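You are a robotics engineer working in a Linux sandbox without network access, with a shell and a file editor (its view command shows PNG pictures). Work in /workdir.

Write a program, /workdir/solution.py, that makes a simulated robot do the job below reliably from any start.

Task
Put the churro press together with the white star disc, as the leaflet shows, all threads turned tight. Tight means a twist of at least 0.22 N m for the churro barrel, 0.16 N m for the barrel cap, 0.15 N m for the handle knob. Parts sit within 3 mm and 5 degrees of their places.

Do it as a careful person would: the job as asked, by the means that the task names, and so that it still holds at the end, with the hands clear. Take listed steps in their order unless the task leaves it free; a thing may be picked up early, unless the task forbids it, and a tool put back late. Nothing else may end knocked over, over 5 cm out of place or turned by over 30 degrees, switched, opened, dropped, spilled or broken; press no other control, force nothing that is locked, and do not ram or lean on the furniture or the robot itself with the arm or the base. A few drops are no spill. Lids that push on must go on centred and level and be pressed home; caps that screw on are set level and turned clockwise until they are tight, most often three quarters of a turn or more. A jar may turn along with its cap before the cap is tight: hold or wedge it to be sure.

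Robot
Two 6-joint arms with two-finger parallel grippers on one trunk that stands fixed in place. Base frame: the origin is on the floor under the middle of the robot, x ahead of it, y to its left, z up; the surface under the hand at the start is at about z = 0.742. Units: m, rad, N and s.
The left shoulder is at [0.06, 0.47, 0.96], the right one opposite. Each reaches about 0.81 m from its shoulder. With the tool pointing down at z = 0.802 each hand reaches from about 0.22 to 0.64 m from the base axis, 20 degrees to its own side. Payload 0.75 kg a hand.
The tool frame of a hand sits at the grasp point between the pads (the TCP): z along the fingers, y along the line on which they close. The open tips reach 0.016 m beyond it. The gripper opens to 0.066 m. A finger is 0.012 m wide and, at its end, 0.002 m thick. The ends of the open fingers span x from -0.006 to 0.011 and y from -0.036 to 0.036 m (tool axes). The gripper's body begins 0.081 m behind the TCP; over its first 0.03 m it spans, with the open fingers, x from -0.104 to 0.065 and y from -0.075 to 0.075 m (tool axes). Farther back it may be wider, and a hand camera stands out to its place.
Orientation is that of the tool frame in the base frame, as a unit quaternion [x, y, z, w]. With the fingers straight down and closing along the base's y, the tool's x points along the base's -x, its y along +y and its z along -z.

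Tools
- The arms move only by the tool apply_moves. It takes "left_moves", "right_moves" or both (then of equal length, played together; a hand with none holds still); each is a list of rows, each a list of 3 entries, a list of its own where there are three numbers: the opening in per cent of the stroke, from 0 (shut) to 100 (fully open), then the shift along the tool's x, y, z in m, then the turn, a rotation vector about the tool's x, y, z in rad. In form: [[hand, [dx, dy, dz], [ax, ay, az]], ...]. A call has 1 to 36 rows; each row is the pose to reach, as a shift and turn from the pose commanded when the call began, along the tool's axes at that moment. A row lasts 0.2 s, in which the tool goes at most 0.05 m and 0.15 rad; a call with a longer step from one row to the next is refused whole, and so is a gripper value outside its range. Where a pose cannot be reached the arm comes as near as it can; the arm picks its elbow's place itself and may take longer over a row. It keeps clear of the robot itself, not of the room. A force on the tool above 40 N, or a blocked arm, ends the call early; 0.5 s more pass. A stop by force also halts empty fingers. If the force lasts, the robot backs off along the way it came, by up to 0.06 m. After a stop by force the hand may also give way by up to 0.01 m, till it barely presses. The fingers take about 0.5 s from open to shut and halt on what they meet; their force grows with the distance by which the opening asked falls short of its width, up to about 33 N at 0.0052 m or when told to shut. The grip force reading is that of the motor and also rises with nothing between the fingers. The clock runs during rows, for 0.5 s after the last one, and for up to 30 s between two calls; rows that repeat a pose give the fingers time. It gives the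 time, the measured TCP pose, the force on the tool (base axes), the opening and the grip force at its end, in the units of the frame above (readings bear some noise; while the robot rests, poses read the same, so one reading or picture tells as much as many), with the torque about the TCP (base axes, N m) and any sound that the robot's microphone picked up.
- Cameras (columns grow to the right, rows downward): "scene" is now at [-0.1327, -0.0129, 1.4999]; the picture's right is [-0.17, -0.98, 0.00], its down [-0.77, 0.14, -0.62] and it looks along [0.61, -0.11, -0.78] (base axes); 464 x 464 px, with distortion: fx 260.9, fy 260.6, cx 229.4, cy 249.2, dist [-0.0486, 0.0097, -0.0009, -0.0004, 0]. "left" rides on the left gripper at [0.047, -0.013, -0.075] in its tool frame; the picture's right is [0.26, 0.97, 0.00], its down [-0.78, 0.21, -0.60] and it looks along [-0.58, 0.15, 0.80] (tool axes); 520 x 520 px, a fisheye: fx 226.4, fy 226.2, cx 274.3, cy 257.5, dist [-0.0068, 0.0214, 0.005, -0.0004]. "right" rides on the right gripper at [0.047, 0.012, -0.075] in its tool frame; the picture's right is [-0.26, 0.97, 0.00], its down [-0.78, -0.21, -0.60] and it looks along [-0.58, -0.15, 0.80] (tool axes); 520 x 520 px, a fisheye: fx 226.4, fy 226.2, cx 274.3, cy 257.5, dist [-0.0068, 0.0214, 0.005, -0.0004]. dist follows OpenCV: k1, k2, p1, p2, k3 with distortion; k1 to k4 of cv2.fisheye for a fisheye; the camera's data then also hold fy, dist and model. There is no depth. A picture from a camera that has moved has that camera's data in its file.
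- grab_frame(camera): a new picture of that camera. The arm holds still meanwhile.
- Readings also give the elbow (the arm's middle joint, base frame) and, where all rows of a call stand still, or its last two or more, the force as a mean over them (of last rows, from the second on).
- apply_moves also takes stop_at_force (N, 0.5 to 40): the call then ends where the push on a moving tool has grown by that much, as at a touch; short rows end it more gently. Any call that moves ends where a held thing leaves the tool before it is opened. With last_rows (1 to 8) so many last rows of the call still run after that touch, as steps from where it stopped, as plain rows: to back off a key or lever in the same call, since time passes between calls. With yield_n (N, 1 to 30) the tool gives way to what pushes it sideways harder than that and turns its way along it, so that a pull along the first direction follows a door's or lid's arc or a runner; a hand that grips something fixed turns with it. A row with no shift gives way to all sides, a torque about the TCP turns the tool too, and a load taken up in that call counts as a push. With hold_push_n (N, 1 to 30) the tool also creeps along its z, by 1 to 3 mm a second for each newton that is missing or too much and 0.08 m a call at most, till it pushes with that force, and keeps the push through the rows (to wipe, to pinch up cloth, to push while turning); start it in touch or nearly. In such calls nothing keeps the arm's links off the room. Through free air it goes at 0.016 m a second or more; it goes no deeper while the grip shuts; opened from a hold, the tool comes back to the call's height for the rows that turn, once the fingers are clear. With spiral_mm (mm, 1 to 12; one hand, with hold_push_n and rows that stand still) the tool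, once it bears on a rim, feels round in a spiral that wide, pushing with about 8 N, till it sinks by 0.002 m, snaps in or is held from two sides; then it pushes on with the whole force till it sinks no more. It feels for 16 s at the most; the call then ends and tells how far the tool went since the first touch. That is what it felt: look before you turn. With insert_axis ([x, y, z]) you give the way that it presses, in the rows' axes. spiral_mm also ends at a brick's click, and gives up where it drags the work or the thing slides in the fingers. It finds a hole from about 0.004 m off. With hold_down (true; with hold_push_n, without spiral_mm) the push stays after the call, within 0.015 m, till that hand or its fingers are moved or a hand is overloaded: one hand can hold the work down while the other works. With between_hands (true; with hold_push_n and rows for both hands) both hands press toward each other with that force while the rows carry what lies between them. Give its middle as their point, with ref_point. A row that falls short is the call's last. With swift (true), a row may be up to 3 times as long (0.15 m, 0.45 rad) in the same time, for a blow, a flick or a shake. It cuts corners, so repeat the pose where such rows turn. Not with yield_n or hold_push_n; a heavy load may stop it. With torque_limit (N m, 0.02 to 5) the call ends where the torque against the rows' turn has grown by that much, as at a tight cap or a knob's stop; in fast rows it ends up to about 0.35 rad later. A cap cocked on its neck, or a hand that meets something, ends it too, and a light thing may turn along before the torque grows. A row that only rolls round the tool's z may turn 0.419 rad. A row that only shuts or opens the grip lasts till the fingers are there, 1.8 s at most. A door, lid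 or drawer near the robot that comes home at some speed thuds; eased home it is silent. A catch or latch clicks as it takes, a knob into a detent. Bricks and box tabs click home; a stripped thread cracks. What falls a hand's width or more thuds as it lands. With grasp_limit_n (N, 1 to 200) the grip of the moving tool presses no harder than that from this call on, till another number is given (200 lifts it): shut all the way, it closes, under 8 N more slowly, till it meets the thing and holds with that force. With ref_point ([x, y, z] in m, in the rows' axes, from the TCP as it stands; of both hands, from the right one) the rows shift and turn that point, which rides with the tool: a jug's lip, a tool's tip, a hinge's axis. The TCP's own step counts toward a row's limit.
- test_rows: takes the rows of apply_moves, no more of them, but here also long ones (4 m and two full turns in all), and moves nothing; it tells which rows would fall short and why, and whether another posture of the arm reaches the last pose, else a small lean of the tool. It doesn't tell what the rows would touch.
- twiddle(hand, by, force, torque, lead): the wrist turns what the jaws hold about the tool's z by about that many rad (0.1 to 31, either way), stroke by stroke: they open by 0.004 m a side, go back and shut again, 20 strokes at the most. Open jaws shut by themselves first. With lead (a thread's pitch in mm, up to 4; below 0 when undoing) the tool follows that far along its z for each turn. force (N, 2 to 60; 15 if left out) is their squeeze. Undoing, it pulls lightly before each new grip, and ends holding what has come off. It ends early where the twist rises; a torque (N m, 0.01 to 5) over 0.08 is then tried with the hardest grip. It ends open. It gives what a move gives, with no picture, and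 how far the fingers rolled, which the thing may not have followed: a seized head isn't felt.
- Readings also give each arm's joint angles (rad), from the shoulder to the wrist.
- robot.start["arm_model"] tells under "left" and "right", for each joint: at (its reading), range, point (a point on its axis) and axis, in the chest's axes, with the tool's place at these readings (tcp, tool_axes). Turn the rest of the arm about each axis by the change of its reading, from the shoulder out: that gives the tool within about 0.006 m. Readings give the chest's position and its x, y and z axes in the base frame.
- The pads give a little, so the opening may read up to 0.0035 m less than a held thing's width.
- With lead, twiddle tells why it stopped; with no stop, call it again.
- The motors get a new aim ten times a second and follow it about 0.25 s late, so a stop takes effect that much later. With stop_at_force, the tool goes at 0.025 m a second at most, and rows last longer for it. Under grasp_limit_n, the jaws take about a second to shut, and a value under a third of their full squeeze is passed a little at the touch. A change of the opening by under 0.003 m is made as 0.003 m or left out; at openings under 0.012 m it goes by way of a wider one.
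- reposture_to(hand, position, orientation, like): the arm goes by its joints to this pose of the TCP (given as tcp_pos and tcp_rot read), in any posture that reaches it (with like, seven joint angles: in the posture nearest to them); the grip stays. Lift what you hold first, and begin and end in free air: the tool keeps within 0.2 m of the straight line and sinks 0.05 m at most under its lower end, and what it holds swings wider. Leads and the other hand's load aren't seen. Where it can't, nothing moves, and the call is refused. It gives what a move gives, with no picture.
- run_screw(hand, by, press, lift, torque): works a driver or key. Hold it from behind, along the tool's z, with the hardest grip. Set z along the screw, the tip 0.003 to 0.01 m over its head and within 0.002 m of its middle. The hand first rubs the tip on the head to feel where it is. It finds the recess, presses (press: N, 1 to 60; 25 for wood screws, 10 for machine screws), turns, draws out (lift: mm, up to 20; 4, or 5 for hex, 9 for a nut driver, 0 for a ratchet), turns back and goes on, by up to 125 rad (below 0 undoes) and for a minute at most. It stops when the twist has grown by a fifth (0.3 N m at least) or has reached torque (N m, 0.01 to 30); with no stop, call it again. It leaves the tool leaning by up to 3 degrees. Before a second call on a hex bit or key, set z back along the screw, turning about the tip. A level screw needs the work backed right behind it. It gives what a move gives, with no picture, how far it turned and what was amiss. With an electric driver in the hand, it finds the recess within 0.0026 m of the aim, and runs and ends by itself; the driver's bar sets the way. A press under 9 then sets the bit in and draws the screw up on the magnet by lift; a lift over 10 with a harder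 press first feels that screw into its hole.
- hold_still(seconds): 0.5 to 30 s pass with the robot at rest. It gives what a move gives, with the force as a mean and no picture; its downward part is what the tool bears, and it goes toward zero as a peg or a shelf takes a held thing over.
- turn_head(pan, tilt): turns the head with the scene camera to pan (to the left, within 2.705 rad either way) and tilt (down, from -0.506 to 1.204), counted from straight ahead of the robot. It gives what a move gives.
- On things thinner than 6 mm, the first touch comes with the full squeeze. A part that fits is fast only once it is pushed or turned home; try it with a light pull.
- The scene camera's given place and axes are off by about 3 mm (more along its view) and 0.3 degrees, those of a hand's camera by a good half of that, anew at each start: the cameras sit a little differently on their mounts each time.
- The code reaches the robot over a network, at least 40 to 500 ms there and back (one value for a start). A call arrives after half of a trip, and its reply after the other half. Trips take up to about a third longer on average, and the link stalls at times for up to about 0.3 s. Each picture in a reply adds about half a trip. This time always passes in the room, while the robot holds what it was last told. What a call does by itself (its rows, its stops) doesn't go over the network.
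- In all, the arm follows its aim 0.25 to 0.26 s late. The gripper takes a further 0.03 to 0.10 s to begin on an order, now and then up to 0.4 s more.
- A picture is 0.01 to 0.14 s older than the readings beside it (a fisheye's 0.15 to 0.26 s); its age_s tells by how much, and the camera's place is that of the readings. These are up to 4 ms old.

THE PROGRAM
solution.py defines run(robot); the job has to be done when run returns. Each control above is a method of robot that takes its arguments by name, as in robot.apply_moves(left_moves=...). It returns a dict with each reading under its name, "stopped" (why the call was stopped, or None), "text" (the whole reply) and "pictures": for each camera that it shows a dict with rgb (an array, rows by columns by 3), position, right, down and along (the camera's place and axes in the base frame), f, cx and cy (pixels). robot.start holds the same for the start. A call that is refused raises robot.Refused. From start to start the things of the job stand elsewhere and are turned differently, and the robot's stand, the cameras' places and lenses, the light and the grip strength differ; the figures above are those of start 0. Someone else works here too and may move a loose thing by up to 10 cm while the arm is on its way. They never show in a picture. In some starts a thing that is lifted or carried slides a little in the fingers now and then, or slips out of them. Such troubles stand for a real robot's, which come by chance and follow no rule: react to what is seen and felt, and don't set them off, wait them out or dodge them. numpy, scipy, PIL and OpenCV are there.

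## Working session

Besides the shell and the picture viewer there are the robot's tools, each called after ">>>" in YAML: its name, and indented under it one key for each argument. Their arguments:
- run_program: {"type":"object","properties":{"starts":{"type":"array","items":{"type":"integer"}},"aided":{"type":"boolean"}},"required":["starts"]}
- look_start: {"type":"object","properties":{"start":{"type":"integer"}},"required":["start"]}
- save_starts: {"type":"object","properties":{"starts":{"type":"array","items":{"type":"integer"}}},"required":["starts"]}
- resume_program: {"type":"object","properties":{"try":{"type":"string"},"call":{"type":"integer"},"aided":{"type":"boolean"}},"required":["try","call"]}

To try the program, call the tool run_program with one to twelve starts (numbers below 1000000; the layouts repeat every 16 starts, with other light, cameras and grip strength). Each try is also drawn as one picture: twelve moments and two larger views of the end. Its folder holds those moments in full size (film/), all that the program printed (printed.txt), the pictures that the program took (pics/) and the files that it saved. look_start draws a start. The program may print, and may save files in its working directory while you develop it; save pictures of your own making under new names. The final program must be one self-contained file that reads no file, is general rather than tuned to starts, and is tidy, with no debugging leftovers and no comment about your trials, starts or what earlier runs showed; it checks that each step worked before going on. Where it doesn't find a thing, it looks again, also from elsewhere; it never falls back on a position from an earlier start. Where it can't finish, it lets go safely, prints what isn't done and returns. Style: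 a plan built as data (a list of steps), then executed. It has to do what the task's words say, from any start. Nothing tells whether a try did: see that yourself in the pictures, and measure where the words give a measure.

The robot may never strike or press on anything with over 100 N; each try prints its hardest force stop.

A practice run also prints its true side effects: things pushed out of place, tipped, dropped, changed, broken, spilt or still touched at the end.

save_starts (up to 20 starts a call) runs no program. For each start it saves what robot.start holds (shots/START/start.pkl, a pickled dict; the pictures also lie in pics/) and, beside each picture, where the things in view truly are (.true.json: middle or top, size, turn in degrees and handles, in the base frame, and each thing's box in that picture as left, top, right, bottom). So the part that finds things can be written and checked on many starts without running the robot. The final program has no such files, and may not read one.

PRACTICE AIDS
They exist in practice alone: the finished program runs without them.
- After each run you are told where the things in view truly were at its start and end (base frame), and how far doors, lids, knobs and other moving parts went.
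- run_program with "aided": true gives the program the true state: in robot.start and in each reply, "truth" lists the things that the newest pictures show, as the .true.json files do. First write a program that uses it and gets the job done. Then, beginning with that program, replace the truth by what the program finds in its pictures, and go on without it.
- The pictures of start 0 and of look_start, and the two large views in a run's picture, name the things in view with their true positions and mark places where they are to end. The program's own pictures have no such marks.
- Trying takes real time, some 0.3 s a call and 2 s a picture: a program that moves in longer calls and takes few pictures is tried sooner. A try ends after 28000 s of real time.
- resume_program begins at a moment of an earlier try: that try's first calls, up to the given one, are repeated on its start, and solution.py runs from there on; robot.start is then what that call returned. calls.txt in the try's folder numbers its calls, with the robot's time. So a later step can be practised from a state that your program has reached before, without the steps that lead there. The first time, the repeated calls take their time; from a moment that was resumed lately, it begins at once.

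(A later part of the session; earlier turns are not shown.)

>>> run_program:
  starts: [32,33,34,35,36,37,38,39,40,41,42,43]
  aided: true

```text
start 32: the program ran to its end; ended at 371 s after 113 calls; force stops 0; side effects: none; picture: runs/036_start32/film.png
truly, at the start (base frame, m): churro press foot middle [0.528, -0.17, 0.759], turned 139.0 degrees; star disc middle [0.365, 0.168, 0.762], turned 88.0 degrees; sealing ring middle [0.28, 0.172, 0.761], turned 88.0 degrees; plunger middle [0.347, -0.031, 0.827], turned 10.0 degrees; cross handle middle [0.436, 0.038, 0.748], turned 152.0 degrees; churro barrel middle [0.66, -0.284, 0.767], turned 114.0 degrees; barrel cap middle [0.354, -0.18, 0.751], turned 12.0 degrees; handle knob middle [0.433, -0.165, 0.75], turned -68.0 degrees; disc board middle [0.365, 0.168, 0.75], turned -92.0 degrees; ribbon disc middle [0.45, 0.165, 0.762], turned 88.0 degrees; clamp bar middle [0.496, 0.287, 0.748], turned -92.0 degrees; hoof yoke middle [0.508, 0.362, 0.777], turned -92.0 degrees
truly, at the end (base frame, m): churro press foot middle [0.33, -0.07, 0.759], turned 169.0 degrees; star disc middle [0.365, 0.168, 0.762], turned 88.0 degrees; sealing ring middle [0.28, 0.172, 0.761], turned 88.0 degrees; plunger middle [0.498, -0.056, 0.827], turned 10.0 degrees; cross handle middle [0.436, 0.038, 0.748], turned 152.0 degrees; churro barrel middle [0.66, -0.284, 0.767], turned 114.0 degrees; barrel cap middle [0.354, -0.18, 0.751], turned 12.0 degrees; handle knob middle [0.433, -0.165, 0.75], turned -68.0 degrees; wooden post middle [0.347, 0.475, 0.755], turned -92.0 degrees; wooden brace middle [0.35, 0.675, 0.75], turned -92.0 degrees; brown pizza box right front ear middle [0.41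, -0.706, 0.742], turned to -0.0 degrees (shut 90.0, open 0.0); ham stand board middle [0.517, 0.612, 0.765], turned -92.0 degrees; hoof yoke middle [0.508, 0.362, 0.777], turned -92.0 degrees; glide ring middle [0.363, 0.772, 0.745], turned 88.0 degrees
truly, parts that move: brown pizza box right front ear turns from 90 (shut) to 0 (open) degrees: -0 at the start, -0 to -0 on the way, -0 at the end
drop_in star disc: the ring seems to have been moved
drop_in star disc: the ring seems to have been moved
drop_in star disc: the ring seems to have been moved
done 1 calls 112

start 33: the program ran to its end; ended at 518 s after 152 calls; force stops 0; side effects: none; picture: runs/036_start33/film.png
truly, at the start (base frame, m): churro press foot middle [0.586, -0.044, 0.764], turned -85.0 degrees; star disc middle [0.412, 0.283, 0.767], turned 76.0 degrees; sealing ring middle [0.33, 0.303, 0.766], turned 76.0 degrees; plunger middle [0.474, -0.045, 0.833], turned 49.0 degrees; cross handle middle [0.366, -0.054, 0.754], turned -50.0 degrees; churro barrel middle [0.548, 0.058, 0.773], turned -178.0 degrees; barrel cap middle [0.395, 0.126, 0.756], turned -55.0 degrees; handle knob middle [0.532, 0.151, 0.756], turned -9.0 degrees; disc board middle [0.412, 0.283, 0.755], turned -104.0 degrees; ribbon disc middle [0.495, 0.262, 0.767], turned 76.0 degrees; clamp bar middle [0.519, 0.388, 0.753], turned -90.0 degrees; hoof yoke middle [0.529, 0.463, 0.782], turned -90.0 degrees; wooden post middle [0.365, 0.57, 0.76], turned -90.0 degrees
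truly, at the end (base frame, m): churro press foot middle [0.336, -0.045, 0.764], turned 148.0 degrees; star disc middle [0.412, 0.283, 0.767], turned 76.0 degrees; sealing ring middle [0.33, 0.303, 0.766], turned 76.0 degrees; plunger middle [0.474, -0.045, 0.833], turned 49.0 degrees; cross handle middle [0.44, -0.158, 0.754], turned -180.0 degrees; churro barrel middle [0.548, 0.058, 0.773], turned -178.0 degrees; barrel cap middle [0.395, 0.126, 0.756], turned -55.0 degrees; handle knob middle [0.292, -0.147, 0.76], turned 134.0 degrees; wooden post middle [0.365, 0.57, 0.76], turned -90.0 degrees; brown pizza box right front ear middle [0.466, -0.608, 0.748], turned to -0.0 degrees (shut 90.0, open 0.0); wooden brace middle [0.361, 0.77, 0.755], turned -90.0 degrees; hoof yoke middle [0.529, 0.463, 0.782], turned -90.0 degrees; disc board middle [0.412, 0.283, 0.755], turned -104.0 degrees; clamp bar middle [0.519, 0.388, 0.753], turned -90.0 degrees; brown pizza box right side middle [0.466, -0.726, 0.748], turned to 0.0 degrees (shut 90.0, open 0.0)
truly, parts that move: brown pizza box right front ear turns from 90 (shut) to 0 (open) degrees: -0 at the start, -0 to -0 on the way, -0 at the end; brown pizza box right side turns from 90 (shut) to 0 (open) degrees: 0 at the start, 0 to 0 on the way, 0 at the end; brown pizza box inner wall turns from 90 (shut) to 0 (open) degrees: 0 at the start, 0 to 0 on the way, 0 at the end; brown pizza box wall top turns from 90 (shut) to 0 (open) degrees: -0 at the start, -0 to -0 on the way, -0 at the end
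site foot: the knob cannot be brought to its place as it is held
drop_in star disc: the ring seems to have been moved
drop_in star disc: the ring seems to have been moved
drop_in star disc: the ring seems to have been moved
done 1 calls 151

start 34: the program ran to its end; ended at 489 s after 149 calls; force stops 0; side effects: none; picture: runs/036_start34/film.png
truly, at the start (base frame, m): churro press foot middle [0.464, 0.131, 0.766], turned 174.0 degrees; star disc middle [0.393, 0.275, 0.769], turned 92.0 degrees; sealing ring middle [0.308, 0.271, 0.768], turned 92.0 degrees; plunger middle [0.356, 0.097, 0.834], turned -86.0 degrees; cross handle middle [0.555, -0.039, 0.755], turned -176.0 degrees; churro barrel middle [0.335, -0.097, 0.774], turned 70.0 degrees; barrel cap middle [0.597, 0.122, 0.758], turned -77.0 degrees; handle knob middle [0.445, 0.388, 0.757], turned 168.0 degrees; disc board middle [0.393, 0.275, 0.757], turned -88.0 degrees; ribbon disc middle [0.478, 0.279, 0.769], turned 92.0 degrees; clamp bar middle [0.48, 0.455, 0.755], turned -83.0 degrees; hoof yoke middle [0.481, 0.53, 0.784], turned -83.0 degrees; wooden post middle [0.305, 0.617, 0.762], turned -83.0 degrees
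truly, at the end (base frame, m): churro press foot middle [0.514, 0.063, 0.766], turned 174.0 degrees; star disc middle [0.393, 0.275, 0.769], turned 92.0 degrees; sealing ring middle [0.308, 0.271, 0.768], turned 92.0 degrees; plunger middle [0.52, -0.114, 0.834], turned -117.0 degrees; cross handle middle [0.555, -0.039, 0.755], turned -176.0 degrees; churro barrel middle [0.31, 0.055, 0.808], turned -105.0 degrees; barrel cap middle [0.444, -0.005, 0.758], turned -137.0 degrees; handle knob middle [0.445, 0.388, 0.757], turned 168.0 degrees; wooden post middle [0.305, 0.617, 0.762], turned -83.0 degrees; hoof yoke middle [0.481, 0.53, 0.784], turned -83.0 degrees; clamp bar middle [0.48, 0.455, 0.755], turned -83.0 degrees; disc board middle [0.393, 0.275, 0.757], turned -88.0 degrees; wooden brace middle [0.276, 0.815, 0.757], turned -83.0 degrees; brown pizza box right front ear middle [0.549, -0.54, 0.749], turned to -0.0 degrees (shut 90.0, open 0.0)
truly, parts that move: brown pizza box right front ear turns from 90 (shut) to 0 (open) degrees: -0 at the start, -0 to -0 on the way, -0 at the end; brown pizza box inner wall turns from 90 (shut) to 0 (open) degrees: 0 at the start, 0 to 0 on the way, 0 at the end; brown pizza box wall top turns from 90 (shut) to 0 (open) degrees: -0 at the start, -0 to -0 on the way, -0 at the end
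site foot: the knob is not where it should be
site foot: the knob is not where it should be
site foot: the knob is not where it should be
done 0 calls 148

start 35: the program ran to its end; ended at 339 s after 98 calls; force stops 0; side effects: none; picture: runs/036_start35/film.png
truly, at the start (base frame, m): churro press foot middle [0.568, -0.169, 0.761], turned 168.0 degrees; star disc middle [0.509, 0.162, 0.764], turned 85.0 degrees; sealing ring middle [0.424, 0.169, 0.763], turned 85.0 degrees; plunger middle [0.504, -0.264, 0.83], turned -18.0 degrees; cross handle middle [0.586, 0.036, 0.751], turned 61.0 degrees; churro barrel middle [0.367, -0.172, 0.77], turned 170.0 degrees; barrel cap middle [0.388, -0.007, 0.753], turned -96.0 degrees; handle knob middle [0.451, -0.086, 0.753], turned 177.0 degrees; disc board middle [0.509, 0.162, 0.752], turned -95.0 degrees; clamp bar middle [0.515, 0.262, 0.75], turned -89.0 degrees
truly, at the end (base frame, m): churro press foot middle [0.306, -0.078, 0.761], turned -159.0 degrees; star disc middle [0.509, 0.162, 0.764], turned 85.0 degrees; sealing ring middle [0.424, 0.169, 0.763], turned 85.0 degrees; plunger middle [0.504, -0.264, 0.83], turned -18.0 degrees; cross handle middle [0.586, 0.036, 0.751], turned 61.0 degrees; churro barrel middle [0.367, -0.172, 0.77], turned 170.0 degrees; barrel cap middle [0.388, -0.007, 0.753], turned -96.0 degrees; handle knob middle [0.451, -0.086, 0.753], turned 177.0 degrees; wooden post middle [0.356, 0.441, 0.757], turned -89.0 degrees; wooden brace middle [0.347, 0.64, 0.752], turned -89.0 degrees; glide ring middle [0.355, 0.739, 0.748], turned 91.0 degrees; ham stand board middle [0.518, 0.587, 0.768], turned -89.0 degrees
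drop_in star disc: the ring seems to have been moved
drop_in star disc: the ring seems to have been moved
drop_in star disc: the ring seems to have been moved
done 1 calls 97

start 36: the program ran to its end; ended at 1299 s after 653 calls; force stops 0; side effects: none; picture: runs/036_start36/film.png
truly, at the start (base frame, m): churro press foot middle [0.445, 0.068, 0.758], turned 9.0 degrees; star disc middle [0.437, 0.236, 0.761], turned 90.0 degrees; sealing ring middle [0.352, 0.236, 0.76], turned 90.0 degrees; plunger middle [0.647, -0.116, 0.826], turned -59.0 degrees; cross handle middle [0.407, -0.213, 0.747], turned 31.0 degrees; churro barrel middle [0.443, -0.091, 0.767], turned -159.0 degrees; barrel cap middle [0.618, 0.081, 0.75], turned 178.0 degrees; handle knob middle [0.597, 0.166, 0.749], turned -11.0 degrees; disc board middle [0.437, 0.236, 0.749], turned -90.0 degrees; ribbon disc middle [0.522, 0.236, 0.761], turned 90.0 degrees; clamp bar middle [0.531, 0.384, 0.747], turned -86.0 degrees; hoof yoke middle [0.535, 0.459, 0.776], turned -86.0 degrees; wooden post middle [0.363, 0.554, 0.754], turned -86.0 degrees
truly, at the end (base frame, m): churro press foot middle [0.346, -0.037, 0.758], turned -25.0 degrees; cross handle middle [0.346, -0.036, 0.925], turned 49.0 degrees; churro barrel middle [0.346, -0.037, 0.828], turned 30.0 degrees; barrel cap middle [0.346, -0.037, 0.889], turned -97.0 degrees; handle knob middle [0.346, -0.036, 0.942], turned -21.0 degrees; wooden post middle [0.363, 0.554, 0.754], turned -86.0 degrees; wooden brace middle [0.345, 0.753, 0.749], turned -86.0 degrees; hoof yoke middle [0.535, 0.459, 0.776], turned -86.0 degrees
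truly, parts that move: brown pizza box inner wall turns from 90 (shut) to 0 (open) degrees: 0 at the start, 0 to 0 on the way, 0 at the end; brown pizza box wall top turns from 90 (shut) to 0 (open) degrees: -0 at the start, -0 to -0 on the way, -0 at the end
drop_in star disc: the ring seems to have been moved
drop_in ring: the ring seems to have been moved
done 13 calls 652

start 37: the program ran to its end; ended at 479 s after 148 calls; force stops 0; side effects: none; picture: runs/036_start37/film.png
truly, at the start (base frame, m): churro press foot middle [0.576, -0.242, 0.76], turned 58.0 degrees; star disc middle [0.671, 0.154, 0.763], turned 59.0 degrees; sealing ring middle [0.598, 0.198, 0.762], turned 59.0 degrees; plunger middle [0.648, -0.139, 0.828], turned 63.0 degrees; cross handle middle [0.453, -0.097, 0.749], turned 111.0 degrees; churro barrel middle [0.546, 0.056, 0.769], turned -86.0 degrees; barrel cap middle [0.36, -0.051, 0.752], turned 39.0 degrees; handle knob middle [0.432, 0.017, 0.751], turned -117.0 degrees; disc board middle [0.671, 0.154, 0.751], turned -121.0 degrees
truly, at the end (base frame, m): churro press foot middle [0.33, -0.075, 0.76], turned 14.0 degrees; star disc middle [0.671, 0.154, 0.763], turned 59.0 degrees; sealing ring middle [0.598, 0.198, 0.762], turned 59.0 degrees; plunger middle [0.648, -0.139, 0.828], turned 63.0 degrees; cross handle middle [0.458, -0.094, 0.749], turned 112.0 degrees; churro barrel middle [0.546, 0.056, 0.769], turned -86.0 degrees; barrel cap middle [0.403, -0.184, 0.752], turned 25.0 degrees; handle knob middle [0.432, 0.017, 0.751], turned -117.0 degrees; brown pizza box inner wall middle [0.253, -0.573, 0.743], turned to 0.0 degrees (shut 90.0, open 0.0); brown pizza box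 wall top middle [0.236, -0.594, 0.743], turned to -0.0 degrees (shut 90.0, open 0.0); brown pizza box front wall middle [0.218, -0.615, 0.743], turned to -0.0 degrees (shut 90.0, open 0.0); brown pizza box left front ear middle [0.303, -0.685, 0.743], turned to -0.0 degrees (shut 90.0, open 0.0); brown pizza box middle [0.142, -0.702, 0.743], turned 139.0 degrees; brown pizza box right side middle [0.059, -0.63, 0.743], turned to 0.0 degrees (shut 90.0, open 0.0); brown pizza box left side middle [0.226, -0.774, 0.743], turned to 0.0 degrees (shut 90.0, open 0.0)
truly, parts that move: brown pizza box inner wall turns from 90 (shut) to 0 (open) degrees: 0 at the start, 0 to 0 on the way, 0 at the end; brown pizza box wall top turns from 90 (shut) to 0 (open) degrees: -0 at the start, -0 to -0 on the way, -0 at the end; brown pizza box front wall turns from 90 (shut) to 0 (open) degrees: -0 at the start, -0 to -0 on the way, -0 at the end; brown pizza box right front ear turns from 90 (shut) to 0 (open) degrees: -0 at the start, -0 to -0 on the way, -0 at the end; brown pizza box left front ear turns from 90 (shut) to 0 (open) degrees: -0 at the start, -0 to -0 on the way, -0 at the end; brown pizza box right side turns from 90 (shut) to 0 (open) degrees: 0 at the start, 0 to 0 on the way, 0 at the end; brown pizza box left side turns from 90 (shut) to 0 (open) degrees: 0 at the start, 0 to 0 on the way, 0 at the end
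site foot: the right arm fell short: stopped in row 5 (right hand): the held thing left the tool; the commanded pose is now the measured one
drop_in star disc: the ring seems to have been moved
drop_in star disc: the ring seems to have been moved
drop_in star disc: the ring seems to have been moved
done 1 calls 147

start 38: the program ran to its end; ended at 889 s after 381 calls; force stops 0; side effects: none; picture: runs/036_start38/film.png
truly, at the start (base frame, m): churro press foot middle [0.58, 0.179, 0.751], turned -148.0 degrees; star disc middle [0.509, 0.339, 0.754], turned 98.0 degrees; sealing ring middle [0.425, 0.327, 0.753], turned 98.0 degrees; plunger middle [0.307, 0.027, 0.819], turned 86.0 degrees; cross handle middle [0.456, -0.17, 0.74], turned 143.0 degrees; churro barrel middle [0.432, 0.048, 0.76], turned 18.0 degrees; barrel cap middle [0.488, -0.068, 0.743], turned 73.0 degrees; handle knob middle [0.603, -0.02, 0.743], turned 13.0 degrees; disc board middle [0.509, 0.339, 0.742], turned -82.0 degrees; clamp bar middle [0.509, 0.431, 0.74], turned -85.0 degrees; ribbon disc middle [0.593, 0.35, 0.754], turned 98.0 degrees; hoof yoke middle [0.512, 0.507, 0.769], turned -85.0 degrees
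truly, at the end (base frame, m): churro press foot middle [0.347, -0.062, 0.751], turned 177.0 degrees; plunger middle [0.349, -0.061, 0.848], turned 79.0 degrees; cross handle middle [0.456, -0.17, 0.74], turned 143.0 degrees; churro barrel middle [0.347, -0.062, 0.821], turned 142.0 degrees; barrel cap middle [0.488, -0.068, 0.743], turned 73.0 degrees; handle knob middle [0.603, -0.02, 0.743], turned 13.0 degrees; wooden post middle [0.337, 0.598, 0.747], turned -85.0 degrees; hoof yoke middle [0.512, 0.507, 0.769], turned -85.0 degrees; clamp bar middle [0.509, 0.431, 0.74], turned -85.0 degrees; wooden brace middle [0.314, 0.797, 0.742], turned -85.0 degrees
truly, parts that move: brown pizza box inner wall turns from 90 (shut) to 0 (open) degrees: 0 at the start, 0 to 0 on the way, 0 at the end; brown pizza box wall top turns from 90 (shut) to 0 (open) degrees: -0 at the start, -0 to -0 on the way, -0 at the end; brown pizza box right front ear turns from 90 (shut) to 0 (open) degrees: -0 at the start, -0 to -0 on the way, -0 at the end; brown pizza box front wall turns from 90 (shut) to 0 (open) degrees: -0 at the start, -0 to -0 on the way, -0 at the end
put_on plunger: the plunger is not where it should be
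put_on plunger: not to be found: plunger
put_on plunger: not to be found: plunger
done 6 calls 380

start 39: the program ran to its end; ended at 377 s after 116 calls; force stops 0; side effects: none; picture: runs/036_start39/film.png
truly, at the start (base frame, m): churro press foot middle [0.551, 0.115, 0.76], turned -4.0 degrees; star disc middle [0.452, 0.271, 0.763], turned 102.0 degrees; sealing ring middle [0.369, 0.254, 0.762], turned 102.0 degrees; plunger middle [0.385, -0.16, 0.828], turned 24.0 degrees; cross handle middle [0.362, -0.044, 0.749], turned 148.0 degrees; churro barrel middle [0.505, -0.096, 0.769], turned 36.0 degrees; barrel cap middle [0.444, 0.055, 0.752], turned -98.0 degrees; handle knob middle [0.566, 0.004, 0.752], turned 37.0 degrees; disc board middle [0.452, 0.271, 0.751], turned -78.0 degrees; ribbon disc middle [0.535, 0.288, 0.763], turned 102.0 degrees; clamp bar middle [0.51, 0.387, 0.749], turned -92.0 degrees; hoof yoke middle [0.522, 0.461, 0.778], turned -92.0 degrees
truly, at the end (base frame, m): churro press foot middle [0.327, -0.052, 0.76], turned -20.0 degrees; star disc middle [0.452, 0.271, 0.763], turned 102.0 degrees; sealing ring middle [0.369, 0.254, 0.762], turned 102.0 degrees; plunger middle [0.385, -0.16, 0.828], turned 24.0 degrees; cross handle middle [0.304, 0.09, 0.749], turned 180.0 degrees; churro barrel middle [0.505, -0.096, 0.769], turned 36.0 degrees; barrel cap middle [0.444, 0.055, 0.752], turned -98.0 degrees; handle knob middle [0.566, 0.004, 0.752], turned 37.0 degrees; wooden post middle [0.361, 0.573, 0.756], turned -92.0 degrees; brown pizza box right front ear middle [0.429, -0.607, 0.744], turned to -0.0 degrees (shut 90.0, open 0.0); hoof yoke middle [0.522, 0.461, 0.778], turned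 -92.0 degrees; wooden brace middle [0.362, 0.774, 0.751], turned -92.0 degrees; brown pizza box right side middle [0.425, -0.724, 0.744], turned to 0.0 degrees (shut 90.0, open 0.0); clamp bar middle [0.51, 0.387, 0.749], turned -92.0 degrees; brown pizza box inner wall middle [0.541, -0.558, 0.744], turned to 0.0 degrees (shut 90.0, open 0.0); brown pizza box wall top middle [0.54, -0.585, 0.744], turned to -0.0 degrees (shut 90.0, open 0.0)
truly, parts that move: brown pizza box right front ear turns from 90 (shut) to 0 (open) degrees: -0 at the start, -0 to -0 on the way, -0 at the end; brown pizza box right side turns from 90 (shut) to 0 (open) degrees: 0 at the start, 0 to 0 on the way, 0 at the end; brown pizza box inner wall turns from 90 (shut) to 0 (open) degrees: 0 at the start, 0 to 0 on the way, 0 at the end; brown pizza box wall top turns from 90 (shut) to 0 (open) degrees: -0 at the start, -0 to -0 on the way, -0 at the end
drop_in star disc: the ring seems to have been moved
drop_in star disc: the ring seems to have been moved
drop_in star disc: the ring seems to have been moved
done 1 calls 115

start 40: the program ran to its end; ended at 334 s after 100 calls; force stops 0; side effects: none; picture: runs/036_start40/film.png
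truly, at the start (base frame, m): churro press foot middle [0.4, -0.201, 0.76], turned 35.0 degrees; star disc middle [0.459, 0.164, 0.763], turned 100.0 degrees; sealing ring middle [0.375, 0.149, 0.762], turned 100.0 degrees; plunger middle [0.462, 0.042, 0.828], turned 81.0 degrees; cross handle middle [0.567, -0.136, 0.749], turned 161.0 degrees; churro barrel middle [0.554, 0.02, 0.769], turned -19.0 degrees; barrel cap middle [0.349, 0.03, 0.752], turned 175.0 degrees; handle knob middle [0.295, -0.205, 0.751], turned 70.0 degrees; disc board middle [0.459, 0.164, 0.751], turned -80.0 degrees; ribbon disc middle [0.542, 0.179, 0.763], turned 100.0 degrees; clamp bar middle [0.533, 0.278, 0.749], turned -90.0 degrees; hoof yoke middle [0.543, 0.353, 0.778], turned -90.0 degrees; wooden post middle [0.378, 0.46, 0.756], turned -90.0 degrees
truly, at the end (base frame, m): churro press foot middle [0.327, -0.079, 0.76], turned 50.0 degrees; star disc middle [0.459, 0.164, 0.763], turned 100.0 degrees; sealing ring middle [0.375, 0.149, 0.762], turned 100.0 degrees; plunger middle [0.462, 0.042, 0.828], turned 81.0 degrees; cross handle middle [0.567, -0.136, 0.749], turned 161.0 degrees; churro barrel middle [0.554, 0.02, 0.769], turned -19.0 degrees; barrel cap middle [0.349, 0.03, 0.752], turned 175.0 degrees; handle knob middle [0.295, -0.205, 0.751], turned 70.0 degrees; wooden post middle [0.378, 0.46, 0.756], turned -90.0 degrees; wooden brace middle [0.374, 0.66, 0.751], turned -90.0 degrees; glide ring middle [0.383, 0.758, 0.746], turned 90.0 degrees; ham stand board middle [0.543, 0.603, 0.766], turned -90.0 degrees
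drop_in star disc: the ring seems to have been moved
drop_in star disc: the ring seems to have been moved
drop_in star disc: the ring seems to have been moved
done 1 calls 99

start 41: the program ran to its end; ended at 323 s after 99 calls; force stops 0; side effects: none; picture: runs/036_start41/film.png
truly, at the start (base frame, m): churro press foot middle [0.505, -0.173, 0.753], turned 138.0 degrees; star disc middle [0.512, 0.157, 0.756], turned 84.0 degrees; sealing ring middle [0.427, 0.166, 0.755], turned 84.0 degrees; plunger middle [0.631, -0.064, 0.821], turned -82.0 degrees; cross handle middle [0.377, -0.019, 0.742], turned -93.0 degrees; churro barrel middle [0.613, 0.029, 0.762], turned 8.0 degrees; barrel cap middle [0.642, -0.147, 0.745], turned -47.0 degrees; handle knob middle [0.424, 0.07, 0.745], turned -3.0 degrees; disc board middle [0.512, 0.157, 0.744], turned -96.0 degrees; ribbon disc middle [0.596, 0.149, 0.756], turned 84.0 degrees; clamp bar middle [0.56, 0.373, 0.742], turned -91.0 degrees; hoof yoke middle [0.571, 0.448, 0.771], turned -91.0 degrees
truly, at the end (base frame, m): churro press foot middle [0.348, -0.147, 0.753], turned 152.0 degrees; star disc middle [0.512, 0.157, 0.756], turned 84.0 degrees; sealing ring middle [0.427, 0.166, 0.755], turned 84.0 degrees; plunger middle [0.631, -0.064, 0.821], turned -82.0 degrees; cross handle middle [0.377, -0.019, 0.742], turned -93.0 degrees; churro barrel middle [0.613, 0.029, 0.762], turned 8.0 degrees; barrel cap middle [0.642, -0.147, 0.745], turned -47.0 degrees; handle knob middle [0.424, 0.07, 0.745], turned -3.0 degrees; wooden post middle [0.408, 0.557, 0.749], turned -91.0 degrees; brown pizza box right front ear middle [0.496, -0.622, 0.737], turned to -0.0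 degrees (shut 90.0, open 0.0); wooden brace middle [0.406, 0.757, 0.744], turned -91.0 degrees
truly, parts that move: brown pizza box right front ear turns from 90 (shut) to 0 (open) degrees: -0 at the start, -0 to -0 on the way, -0 at the end; brown pizza box inner wall turns from 90 (shut) to 0 (open) degrees: 0 at the start, 0 to 0 on the way, 0 at the end; brown pizza box wall top turns from 90 (shut) to 0 (open) degrees: -0 at the start, -0 to -0 on the way, -0 at the end
drop_in star disc: the ring seems to have been moved
drop_in star disc: the ring seems to have been moved
drop_in star disc: the ring seems to have been moved
done 1 calls 98

start 42: the program ran to its end; ended at 329 s after 99 calls; force stops 0; side effects: none; picture: runs/036_start42/film.png
truly, at the start (base frame, m): churro press foot middle [0.559, -0.246, 0.765], turned 153.0 degrees; star disc middle [0.432, 0.137, 0.768], turned 99.0 degrees; sealing ring middle [0.348, 0.124, 0.767], turned 99.0 degrees; plunger middle [0.462, -0.14, 0.834], turned 71.0 degrees; cross handle middle [0.549, -0.006, 0.755], turned 174.0 degrees; churro barrel middle [0.714, -0.244, 0.774], turned 104.0 degrees; barrel cap middle [0.315, -0.271, 0.757], turned -176.0 degrees; handle knob middle [0.441, -0.264, 0.757], turned 123.0 degrees; disc board middle [0.432, 0.137, 0.756], turned -81.0 degrees; ribbon disc middle [0.516, 0.151, 0.768], turned 99.0 degrees; clamp bar middle [0.538, 0.262, 0.754], turned -91.0 degrees; hoof yoke middle [0.549, 0.337, 0.783], turned -91.0 degrees; leaflet middle [0.772, 0.054, 0.88], turned -96.0 degrees
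truly, at the end (base frame, m): churro press foot middle [0.324, -0.068, 0.765], turned -176.0 degrees; star disc middle [0.432, 0.137, 0.768], turned 99.0 degrees; sealing ring middle [0.348, 0.124, 0.767], turned 99.0 degrees; plunger middle [0.462, -0.14, 0.834], turned 71.0 degrees; cross handle middle [0.549, -0.006, 0.755], turned 174.0 degrees; churro barrel middle [0.714, -0.244, 0.774], turned 104.0 degrees; barrel cap middle [0.315, -0.271, 0.757], turned -176.0 degrees; handle knob middle [0.441, -0.264, 0.757], turned 123.0 degrees; wooden post middle [0.386, 0.447, 0.761], turned -91.0 degrees; wooden brace middle [0.384, 0.647, 0.756], turned -91.0 degrees; glide ring middle [0.395, 0.745, 0.752], turned 89.0 degrees; ham stand board middle [0.553, 0.587, 0.772], turned -91.0 degrees
truly, parts that move: brown pizza box inner wall turns from 90 (shut) to 0 (open) degrees: 0 at the start, 0 to 0 on the way, 0 at the end
drop_in star disc: the ring seems to have been moved
drop_in star disc: the ring seems to have been moved
drop_in star disc: the ring seems to have been moved
done 1 calls 98

start 43: the program ran to its end; ended at 350 s after 99 calls; force stops 0; side effects: none; picture: runs/036_start43/film.png
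truly, at the start (base frame, m): churro press foot middle [0.443, -0.013, 0.758], turned -117.0 degrees; star disc middle [0.462, 0.118, 0.761], turned 88.0 degrees; sealing ring middle [0.377, 0.121, 0.76], turned 88.0 degrees; plunger middle [0.291, -0.167, 0.827], turned -5.0 degrees; cross handle middle [0.412, -0.118, 0.748], turned -162.0 degrees; churro barrel middle [0.532, -0.231, 0.767], turned -37.0 degrees; barrel cap middle [0.397, -0.302, 0.75], turned 64.0 degrees; handle knob middle [0.565, -0.006, 0.75], turned 108.0 degrees; disc board middle [0.462, 0.118, 0.749], turned -92.0 degrees; ribbon disc middle [0.547, 0.116, 0.761], turned 88.0 degrees; clamp bar middle [0.473, 0.285, 0.747], turned -87.0 degrees; hoof yoke middle [0.479, 0.36, 0.776], turned -87.0 degrees; wooden post middle [0.308, 0.458, 0.754], turned -87.0 degrees; leaflet middle [0.734, 0.09, 0.873], turned -83.0 degrees
truly, at the end (base frame, m): churro press foot middle [0.309, -0.039, 0.758], turned -117.0 degrees; star disc middle [0.462, 0.118, 0.761], turned 88.0 degrees; sealing ring middle [0.377, 0.121, 0.76], turned 88.0 degrees; plunger middle [0.291, -0.167, 0.827], turned -5.0 degrees; cross handle middle [0.412, -0.118, 0.748], turned -162.0 degrees; churro barrel middle [0.532, -0.231, 0.767], turned -37.0 degrees; barrel cap middle [0.397, -0.302, 0.75], turned 64.0 degrees; handle knob middle [0.565, -0.006, 0.75], turned 108.0 degrees; wooden post middle [0.308, 0.458, 0.754], turned -87.0 degrees; wooden brace middle [0.293, 0.657, 0.749], turned -87.0 degrees; ham stand board middle [0.465, 0.61, 0.765], turned -87.0 degrees; glide ring middle [0.297, 0.756, 0.745], turned 93.0 degrees; hoof yoke middle [0.479, 0.36, 0.776], turned -87.0 degrees
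drop_in star disc: the ring seems to have been moved
drop_in star disc: the ring seems to have been moved
drop_in star disc: the ring seems to have been moved
done 1 calls 98
```

```bash
cd /workdir; for s in 32 33 35 36 38 40; do grep -h "see s" runs/036_start$s/log.txt | head -4 | cut -c1-260; done; sed -n 150,460p src/c_vision.py
```

```text
59   see s h741.1 boar:0.73[2 -1 -5] ribb:1.00[2 -3 -0] foot:0.88[-1 -2 -0] cap:0.87[-2 -2 0] hand:0.87[-0 -3 -0] ring:0.00[1 -1 -0] star:0.98[1 -2 -0] barr:0.26[-2 -6 1] knob:1.00[-2 -3 0]
85   see s h739.8 boar:0.81[1 -2 -6] ribb:1.00[1 -4 -2] foot:0.97[-1 -3 -1] cap:0.86[-2 -3 -1] hand:0.92[-1 -4 -1] ring:0.00[1 -2 -2] star:0.98[1 -3 -1] plun:0.67[-0 -4 -1] barr:0.46[-3 -6 0] knob:1.00[-2 -4 -1]
110   see s h738.9 boar:0.78[1 -3 -7] ribb:1.00[1 -4 -3] foot:0.97[-1 -4 -2] cap:0.86[-2 -4 -2] hand:0.94[-0 -4 -2] ring:0.00[1 -3 -3] star:0.96[1 -3 -2] plun:0.69[-0 -4 -1] barr:0.49[-2 -7 -1] knob:1.00[-2 -5 -2]
97   see s h745.9 boar:0.78[4 5 -5] ribb:0.93[4 5 -0] hand:0.95[7 3 -1] ring:0.00[3 4 -0] star:1.00[4 4 -0] plun:0.90[6 3 0] barr:0.56[6 5 -0]
124   see s h745.0 boar:0.77[4 5 -6] ribb:0.95[4 5 -1] foot:0.97[6 3 -1] cap:0.81[4 4 -1] hand:1.00[7 3 -2] ring:0.00[3 4 -1] star:1.00[4 4 -1] plun:0.91[6 4 -1] barr:0.58[6 5 -1] knob:0.97[6 2 -2]
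149   see s h744.6 boar:0.79[4 5 -6] ribb:0.93[4 5 -2] foot:0.97[6 3 -2] cap:0.82[4 4 -2] hand:1.00[7 4 -2] ring:0.00[3 4 -2] star:0.98[4 4 -1] plun:0.91[6 4 -1] barr:0.56[6 5 -2] knob:0.97[6 2 -2]
44   see s h742.8 boar:0.84[13 -4 -5] ribb:0.90[13 -5 -0] foot:0.97[9 -3 -0] cap:0.81[10 -3 -0] hand:0.97[11 -6 -1] ring:0.00[12 -3 -0] star:0.98[12 -4 -0] plun:0.91[9 -8 -1] barr:0.67[8 -3 -0]
70   see s h742.7 boar:0.84[13 -4 -5] ribb:0.92[13 -6 -1] foot:0.95[9 -3 -1] cap:0.80[10 -3 -1] hand:0.99[11 -7 -1] ring:0.00[13 -3 -1] star:0.98[12 -5 -0] plun:0.83[7 -6 -0] barr:0.66[7 -3 -1] knob:1.00[9 -5 -1]
95   see s h742.6 boar:0.85[13 -5 -5] ribb:0.90[14 -6 -1] foot:0.93[9 -2 -1] cap:0.81[9 -3 -1] hand:0.99[11 -7 -1] ring:0.00[13 -3 -1] star:1.00[13 -5 -0] plun:0.88[7 -6 -0] barr:0.68[6 -3 -1] knob:1.00[9 -5 -1]
93   see s h739.1 boar:0.97[8 -1 -5] foot:0.94[5 -1 -1] cap:0.73[4 -0 -1] hand:0.83[5 -2 -1] ring:0.07[8 -1 -1] star:1.00[8 -1 -1] plun:0.87[8 -4 -0] barr:0.59[68 21 0] knob:1.00[5 -2 -0]
120   see s h738.6 boar:0.96[8 -1 -6] ribb:0.75[8 -2 -2] foot:0.89[6 -1 -1] cap:0.79[5 -2 -2] hand:0.85[6 -3 -1] ring:0.12[8 -1 -2] star:0.96[8 -1 -1] plun:0.92[7 -3 -0] barr:0.71[7 -2 -0] knob:1.00[5 -3 -1]
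148   see s h738.7 boar:0.96[8 -1 -6] foot:0.91[6 -1 -1] cap:0.80[5 -2 -2] hand:0.86[6 -3 -1] ring:0.09[8 -1 -1] plun:0.89[7 -3 -0] barr:0.87[5 0 -0] knob:1.00[5 -3 -1]
175   see s h738.1 boar:0.92[8 -1 -6] ribb:0.77[8 -2 -2] foot:0.65[6 -1 -2] cap:0.82[5 -2 -2] hand:0.85[6 -3 -2] ring:0.11[7 -1 -2] star:1.00[6 -1 -1] plun:0.89[6 -3 -1] barr:0.70[6 -2 -1] knob:1.00[5 -3 -1]
62   see s h735.9 boar:0.70[2 6 -2] foot:0.99[5 -0 3] hand:0.80[8 -1 3] plun:0.54[11 1 3] barr:0.48[3 3 3]
87   see s h734.9 boar:0.66[3 4 -3] ribb:1.00[2 6 2] foot:0.87[5 -0 2] hand:0.81[8 -1 2] plun:0.66[10 2 2] barr:0.46[4 2 2]
118   see s h735.0 boar:0.78[2 2 -3] foot:0.77[6 -0 2] hand:0.88[8 -1 2] ring:0.00[5 0 1] plun:0.53[11 2 2] barr:0.69[4 2 2]
228   see s h733.4 boar:0.85[0 3 -4] ribb:0.77[0 4 0] foot:0.79[4 1 0] cap:0.70[5 3 0] hand:0.99[7 1 0] barr:0.58[4 1 -2]
46   see s h743.5 boar:0.89[5 -5 -3] ribb:1.00[6 -6 1] foot:0.90[0 -4 1] cap:0.85[3 -4 1] ring:0.01[4 -4 1] star:1.00[4 -6 1] plun:0.83[4 -5 2] barr:0.65[2 -8 1] knob:1.00[-2 -4 2]
72   see s h743.0 boar:0.91[5 -7 -3] ribb:0.97[6 -8 1] foot:0.97[1 -5 1] cap:0.83[3 -5 1] hand:0.85[1 -10 1] ring:0.01[4 -5 1] star:1.00[4 -7 1] plun:0.88[3 -7 2] barr:0.55[2 -9 1] knob:1.00[-2 -5 2]
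97   see s h743.1 boar:0.90[5 -7 -3] ribb:0.97[6 -8 1] foot:0.97[1 -6 1] cap:0.83[3 -6 1] hand:0.85[1 -10 1] ring:0.00[4 -6 1] star:1.00[5 -7 1] plun:0.86[3 -7 2] barr:0.52[2 -9 1] knob:1.00[-2 -5 2]
            doubts[side, "sag"] = [0, 0.002, 0.002, 0, 0.004, 0]
            doubts[side, "play"] = self.PLAY
            doubts[side, "mount"] = [2 * MM] * 3 + [0.15 * DEG] * 3
        doubts.update({name: np.zeros(6) for name in KINDS})
        ends = np.cumsum([len(doubt) for doubt in doubts.values()])
        self.at = {key: np.arange(end - len(doubts[key]), end) for key, end in zip(doubts, ends)}
        self.state = np.zeros(ends[-1])
        self.doubt = np.diag(np.concatenate(list(doubts.values())) ** 2)
        self.bearer, self.placed = {}, {}
        self.readings, self.joints, self.opening = {}, {}, {}
        self.table_colour = {}
        self.bare = GRID[50:115:3, 110:230:3].reshape(-1, 2)
        self.clutter = np.zeros((0, 3))
        self.missing = set()

    # ---- what is believed

    def height(self):
        return self.pose("table")[2, 3]

    def bend(self, side, q, state=None):
        """By how much the joints truly stand beyond their readings."""
        state = self.state if state is None else state
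        return state[self.at[side, "offset"]] + state[self.at[side, "sag"]] * (burden(q) - (0, 7, 3, 0, 0, 0))

    def tool(self, side, q, state=None):
        state = self.state if state is None else state
        return nudged(links(side, q + self.bend(side, q, state))[2], state[self.at[side, "play"]])

    def postures(self, side, tool):
        """The joint readings at which the tool truly has a pose."""
        found = postures(side, nudged(tool, -self.state[self.at[side, "play"]]))
        return [q - self.bend(side, q - self.bend(side, q)) for q in found]

    def pose(self, name, state=None):
        state = self.state if state is None else state
        if name == "table":
            return shift(z=TABLE_HEIGHT + state[self.at[name][0]])
        if name in SIDES:
            return self.tool(name, self.joints[name], state)
        return self.pose(self.bearer[name], state) @ nudged(self.placed[name], state[self.at[name]])

    def relative(self, name, frame):
        return inverse(self.pose(frame)) @ self.pose(name)

    def entries(self, name):
        """The entries of the state on which a pose depends."""
        if name in SIDES:
            return [i for key in ("offset", "sag", "play") for i in self.at[name, key]]
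        return list(self.at[name]) + (self.entries(self.bearer[name]) if name in KINDS else [])

    def root(self, name):
        return self.root(self.bearer[name]) if name in KINDS else name

    def borne(self, name):
        """All that rests on a thing, however indirectly."""
        return [each for part, bearer in self.bearer.items() if bearer == name for each in [part] + self.borne(part)]

    def put(self, name, bearer, pose):
        """Takes a part to be at that pose of the base frame, borne by that thing."""
        self.bearer[name], self.placed[name] = bearer, inverse(self.pose(bearer)) @ pose
        self.state[self.at[name]] = self.doubt[self.at[name]] = self.doubt[:, self.at[name]] = 0
        self.missing.discard(name)

    def loosen(self, name, shifts, turns, pivot=None):
        """Allows that a part has moved by about so much along and about its bearer's axes."""
        lever = np.eye(6)
        if pivot is not None:
            lever[:3, 3:] = np.cross(self.placed[name][:3, 3] - pivot, np.eye(3))
        self.doubt[np.ix_(self.at[name], self.at[name])] += lever @ np.diag(np.r_[shifts, turns] ** 2) @ lever.T

    def let_slide(self, name, by):
        """Allows that a part has slid on the table."""
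        spins = KINDS[name].symmetry or abs(self.pose(name)[2, 2]) < 0.9
        self.loosen(name, (by, by, 0), (0, 0, min(by / 0.06, 0.2) if spins else 0))

    def unsettle(self, name, by):
        """Allows that a part has moved by about so much, in the ways that its bearer leaves free."""
        if self.bearer[name] == "table":
            self.let_slide(name, by)
        elif self.bearer[name] in SIDES:
            self.loosen(name, (by, by / 10, by), np.array([5, 25, 5]) * min(by, 5 * MM), PADS)
        else:
            self.loosen(name, (by / 4, by / 4, by), (6 * by, 6 * by, 30 * by * bool(KINDS[name].symmetry)))

    def lay(self, name, pose, within):
        self.put(name, "table", pose)
        self.loosen(name, (0, 0, 0.15 * MM), (0.1 * DEG, 0.1 * DEG, 0))
        self.let_slide(name, within)

    def ground(self, spots, margin=0.0):
        """The height of the table, or of the board, at some spots."""
        if "board" not in self.bearer:
            return self.height()
        board = self.pose("board")
        beyond = (abs((spots[..., :2] - board[:2, 3]) @ board[:2, :2]) - BOARD_HALF).max(-1)
        return self.height() + BOARD_HEIGHT * (beyond < margin)

    def lose(self, name):
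        """Forgets where a part is."""
        self.bearer[name] = "table"
        self.missing.add(name)

    def present(self):
        gone = self.missing.union(*map(self.borne, self.missing))
        return [name for name in self.bearer if name not in gone]

    def middle(self, name):
        return carry(self.pose(name), KINDS[name].shape.middle)

    # ---- what a camera should see

    def eye(self, camera, shot, state):
        if camera in SIDES:
            return self.pose(camera, state) @ nudged(MOUNTS[camera], state[self.at[camera, "mount"]])
        given = shift(*shot["position"])
        given[:3, :3] = Rotation.from_matrix(np.c_[shot["right"], shot["down"], shot["along"]]).as_matrix()
        return given @ nudged(np.eye(4), state[self.at["scene"]])

    def picture(self, camera, shot):
        picture = Picture(camera, shot, self.eye(camera, shot, self.state), self.readings)
        self.mask(picture)
        bare = np.c_[self.bare, np.full(len(self.bare), self.height())]
        bare = bare[picture.shows(bare)]
        bare = bare[spread(picture.project(bare), 8)]
        hidden = self.strike(picture.eye[:3, 3], bare, {name: self.pose(name) for name in self.present()})[0] < 1.1
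        colours = sample(cv2.blur(shot["rgb"], (3, 3)), picture.project(bare[~hidden])).astype(float) + 1
        green = (colours[:, 1] ** 2 > 1.25 * colours[:, 0] * colours[:, 2]) & (colours[:, 1] > 40)
        if green.sum() > 20:
            self.table_colour[camera] = np.median(colours[green], axis=0)
        picture.develop(self.table_colour.get(camera, TABLE_COLOUR))
        return picture

    def mask(self, picture):
        """Marks where the robot hides the view."""
        if picture.camera in SIDES:
            picture.mask_hand(self.pose(picture.camera), self.opening[picture.camera])
        for side in set(SIDES) - {picture.camera}:
            centres, radii = self.balls(side, self.joints[side], self.opening[side])
            sight = unit(centres - picture.eye[:3, 3])
            first = unit(np.cross(sight, (0.3, 0.5, 0.8)))
            angle = np.arange(12)[:, None, None] * np.pi / 6
            rims = centres + 1.15 * radii[:, None] * (np.cos(angle) * first + np.sin(angle) * np.cross(sight, first))
            for rim in picture.project(rims).swapaxes(0, 1)[sight @ picture.eye[:3, 2] > 0.2]:
                cv2.fillConvexPoly(picture.clear, rim.round().astype(np.int32), 0)

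    def balls(self, side, q, opening):
        """The centres and radii of balls that fill an arm, the fingers first."""
        elbow, wrist, tool = links(side, q + self.bend(side, q))
        hand = hand_balls(side, opening)
        forearm = wrist[:3, 3] + np.linspace(0.1, 1, 10)[:, None] * (elbow[:3, 3] - wrist[:3, 3])
        centres = carry(nudged(tool, self.state[self.at[side, "play"]]), hand[:, :3])
        return np.vstack([centres, forearm]), np.r_[hand[:, 3], np.full(10, 38 * MM)]

    def strike(self, eye, points, poses):
        """How far along the rays through the points the first of the parts is met, and its paint."""
        depth, paint = np.full(len(points), np.inf), np.full(len(points), -1)
        for name, pose in poses.items():
            hit, colour = KINDS[name].shape.strike(pose, eye, points)
            depth, paint = np.minimum(depth, hit), np.where(hit < depth, colour, paint)
        return depth, paint

    def outline(self, picture, name, poses):
        eye = picture.eye[:3, 3]
        points, runs, sides, paints, creases = KINDS[name].shape.contour(poses[name], eye)
        pixels, normals = picture.outward(points, runs, sides)
        keep = spread(np.c_[pixels, 2 * normals, 3 * creases], 2.5 if picture.camera in SIDES else 1.5)
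        keep = keep[picture.shows(points[keep])]
        depth, behind = self.strike(eye, points[keep] + 0.15 * MM * sides[keep], poses)
        pale = [COLOURS.index("white"), COLOURS.index("steel")]
        plain = creases[keep] | (behind == paints[keep]) | (np.isin(behind, pale) & np.isin(paints[keep], pale))
        seen = depth > 0.997
        keep = keep[seen]
        return Outline(points[keep], pixels[keep], normals[keep], paints[keep], plain[seen])

    def finger_outline(self, picture, tool):
        edges = [(corners[k] + part * (corners[k + 1] - corners[k]), unit(corners[k + 1] - corners[k]), side)
                 for corners in ((FINGER + (0, self.opening[picture.camera] / 2, 0)) * (1, way, 1) for way in (1, -1))
                 for k, side, parts in ((0, (-1, 0, 0), np.linspace(0, 0.96, 30)),
                                        (1, (0, 0, 1), np.linspace(0.25, 0.75, 8)),
                                        (2, (1, 0, 0.3), np.linspace(0.1, 1, 30))) for part in parts]
        points, runs, sides = np.array(edges, float).swapaxes(0, 1) @ tool[:3, :3].T
        points = points + tool[:3, 3]
        return Outline(points, *picture.outward(points, runs, sides),
                       np.full(len(edges), COLOURS.index("other")), np.zeros(len(edges), bool))

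    # ---- learning from a picture

    def tracer(self, picture, names):
        """A function that gives, for any state, the named outlines (a side stands for its fingers)."""
        camera = picture.camera
        entries = self.entries(camera) + list(self.at[camera, "mount"]) if camera in SIDES else self.at["scene"]
        eye_slope = slope(lambda x: self.eye(camera, picture.shot, x), self.state, entries)
        slopes = {name: slope(lambda x: self.pose(name, x), self.state, self.entries(name)) for name in names}

        def trace(state):
            picture.eye = self.eye(camera, picture.shot, state)
            poses = {name: self.pose(name, state) for name in self.present()}
            for name in names:
                pose = self.pose(name, state)
                line = self.finger_outline(picture, pose) if name in SIDES else self.outline(picture, name, poses)
                if len(line.points) >= 10:
                    steep = np.dstack([picture.project(line.points + 1e-5 * axis) - line.pixels for axis in np.eye(3)]) / 1e-5
                    own, eye = (np.dstack([steep, np.cross((line.points - frame[:3, 3])[:, None], steep)])
                                for frame in (pose, picture.eye))
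                    line.motion = own @ slopes[name] - eye @ eye_slope
                    line.blur = np.hypot(1, KINDS.get(name, Kind).rough * norm(steep).mean(1))
                    yield name, line

        return trace

    def guess(self, picture, names):
        """Draws states from the belief and gives the one that best puts the parts on their colours."""
        trace, state, random = self.tracer(picture, names), self.state, np.random.default_rng(0)
        sizes, axes = np.linalg.eigh(self.doubt)
        for width in (1.3, 0.6, 0.3, 0.15):
            draws = (random.normal(size=(800, len(state))) * width * np.sqrt(abs(sizes))) @ axes.T
            draws[0], merits = 0, np.zeros(len(draws))
            for _, line in trace(state):
                some = random.permutation(np.flatnonzero(~line.plain))[:40]
                pixels, normals = line.pixels[some, None] + draws @ line.motion[some].swapaxes(1, 2), line.normals[some, None]
                merits += (picture.tint(line.paints[some], pixels - 2 * normals)
                           - 0.7 * picture.tint(line.paints[some], pixels + (2 + 3 * width) * normals)).sum(0)
            state = state + draws[merits.argmax()]
        return state

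    def fit(self, picture, names, start=None):
        """Fits the named outlines to the edges. Gives the state, its doubt, and the share of each that lies on edges."""
        trace, state = self.tracer(picture, names), self.state if start is None else start
        for narrowing in (1, 0.8, 0.55, 0.35, 0.2, 0.1, 0, 0) if start is None else (0.3, 0.3, 0.2, 0.1, 0, 0):
            information, pull, support = np.zeros_like(self.doubt), np.zeros_like(state), {}
            for name, line in trace(state):
                rows, blur = (line.motion * line.normals[:, :, None]).sum(1), line.blur
                spans = 1.9 * blur + narrowing * np.minimum(2.5 * np.sqrt(abs(((rows @ self.doubt) * rows).sum(1))), 26)
                offs, found = picture.edges(line.pixels, line.normals, line.paints, line.plain, spans)
                found &= ~line.plain | (spans < 4 * blur)
                weights = found / ((spans / 5) ** 2 + offs ** 2) / (1 + found.sum() / 25)
                weights /= 1 if picture.camera in SIDES else 6
                swell = weights @ rows / (weights.sum() + 16 / blur.mean() ** 2)  # blur may widen a whole outline
                weighted = (rows - swell) * weights[:, None]
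                information += weighted.T @ rows
                pull += weighted.T @ (offs + rows @ (state - self.state))
                flanks = line.pixels[:, None] + np.array([[-2.5], [2.5]]) * (blur[:, None] * line.normals)[:, None]
                counts = np.where(line.plain | (picture.tint(line.paints, flanks).min(1) > 0.6), 0.3, 1)
                support[name] = float((found & (abs(offs) < blur)) @ counts / counts.sum())
            doubt = np.linalg.solve(np.eye(len(state)) + self.doubt @ information, self.doubt)
            state = self.state + doubt @ pull
        return state, (doubt + doubt.T) / 2, support

    def accept(self, picture, state, doubt):
        self.state, self.doubt = state, doubt
        picture.eye = self.eye(picture.camera, picture.shot, state)

    def learn_mount(self, picture):
        """Finds how a hand's camera sits from where its fingers appear."""
        picture.clear[:] = 1
        state, doubt, support = self.fit(picture, [picture.camera])
        good = support[picture.camera] > SEEN
        self.accept(picture, *((state, doubt) if good else (self.state, self.doubt)))
        self.mask(picture)

    def slips(self, name):
        """States in which a held part has sunk in the fingers, or has swung about them."""
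        down, lever = -self.pose(self.bearer[name])[2, :3], self.placed[name][:3, 3] - PADS
        twists = [np.r_[by * down, 0, 0, 0] for by in MM * np.arange(4, 45, 4)]
        twists += [np.r_[carry(turn("y", by), lever) - lever, 0, by, 0] for by in DEG * np.arange(-36, 37, 8)]
        return [self.state + twist @ np.eye(len(self.state))[self.at[name]] for twist in twists]

    def learn(self, picture, names=None, sought=()):
        """Updates the belief from a picture, leaving out parts that are not as believed. Gives their support.

        All parts may have moved a little, and those sought a good deal."""
        names = [name for name in self.present() if names is None or name in names]
        for name in names:
            self.unsettle(name, (0.6 if self.bearer[name] in SIDES else 0.15) * MM)
        state, doubt, support = self.fit(picture, names)
        for by, least, movable in [(5 * MM, 0.7, names)] + [(15 * MM, 0.6, [name]) for name in sought]:
            unsure = [name for name in movable if support.get(name, 1) < least]
            if not unsure:
                continue
            trial = copy.copy(self)
            trial.doubt = self.doubt.copy()
            for name in unsure:
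                trial.unsettle(name, by)
            slid = by > 5 * MM and self.bearer[unsure[0]] in SIDES
            starts = trial.slips(unsure[0]) if slid else [None, trial.guess(picture, names)]
            start, _, freer = max((trial.fit(picture, unsure if slid else names, start) for start in starts),
                                  key=lambda each: sum(each[2].values()))
            moved = [name for name in unsure if freer.get(name, 0) > max(support[name] + 0.15, 0.55)]
            for name in moved:
                self.unsettle(name, by)
            if moved:
                state, doubt, support = self.fit(picture, names, start)
        if min(support.values(), default=1) < SEEN:
            state, doubt, _ = self.fit(picture, [name for name in support if support[name] >= SEEN], state)
        self.accept(picture, state, doubt)
        return support

    def read(self, reply):
        """Takes the readings. The farther an arm has moved, the more of what was seen of its play is forgotten."""
        self.readings = {key: value for key, value in reply.items() if key.startswith(SIDES)}
        for side in SIDES:
            q, at = np.delete(reply[side + "_joint angles"], 2), self.at[side, "play"]
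            reach = slope(lambda x: links(side, x)[2], q, range(6))[:3]
            q += np.linalg.pinv(reach, 0.05) @ (reply[side + "_tcp_pos"] - links(side, q)[2][:3, 3])  # read more finely
            kept = np.exp(-np.sqrt(max(abs(q - self.joints.get(side, q)).sum() - 0.002, 0)) / 2)
            self.joints[side], self.opening[side] = q, reply[side + "_opening"]
            self.state[at] *= kept
            self.doubt[at] *= kept
            self.doubt[:, at] *= kept
            self.doubt[at, at] += (1 - kept ** 2) * self.PLAY ** 2
```

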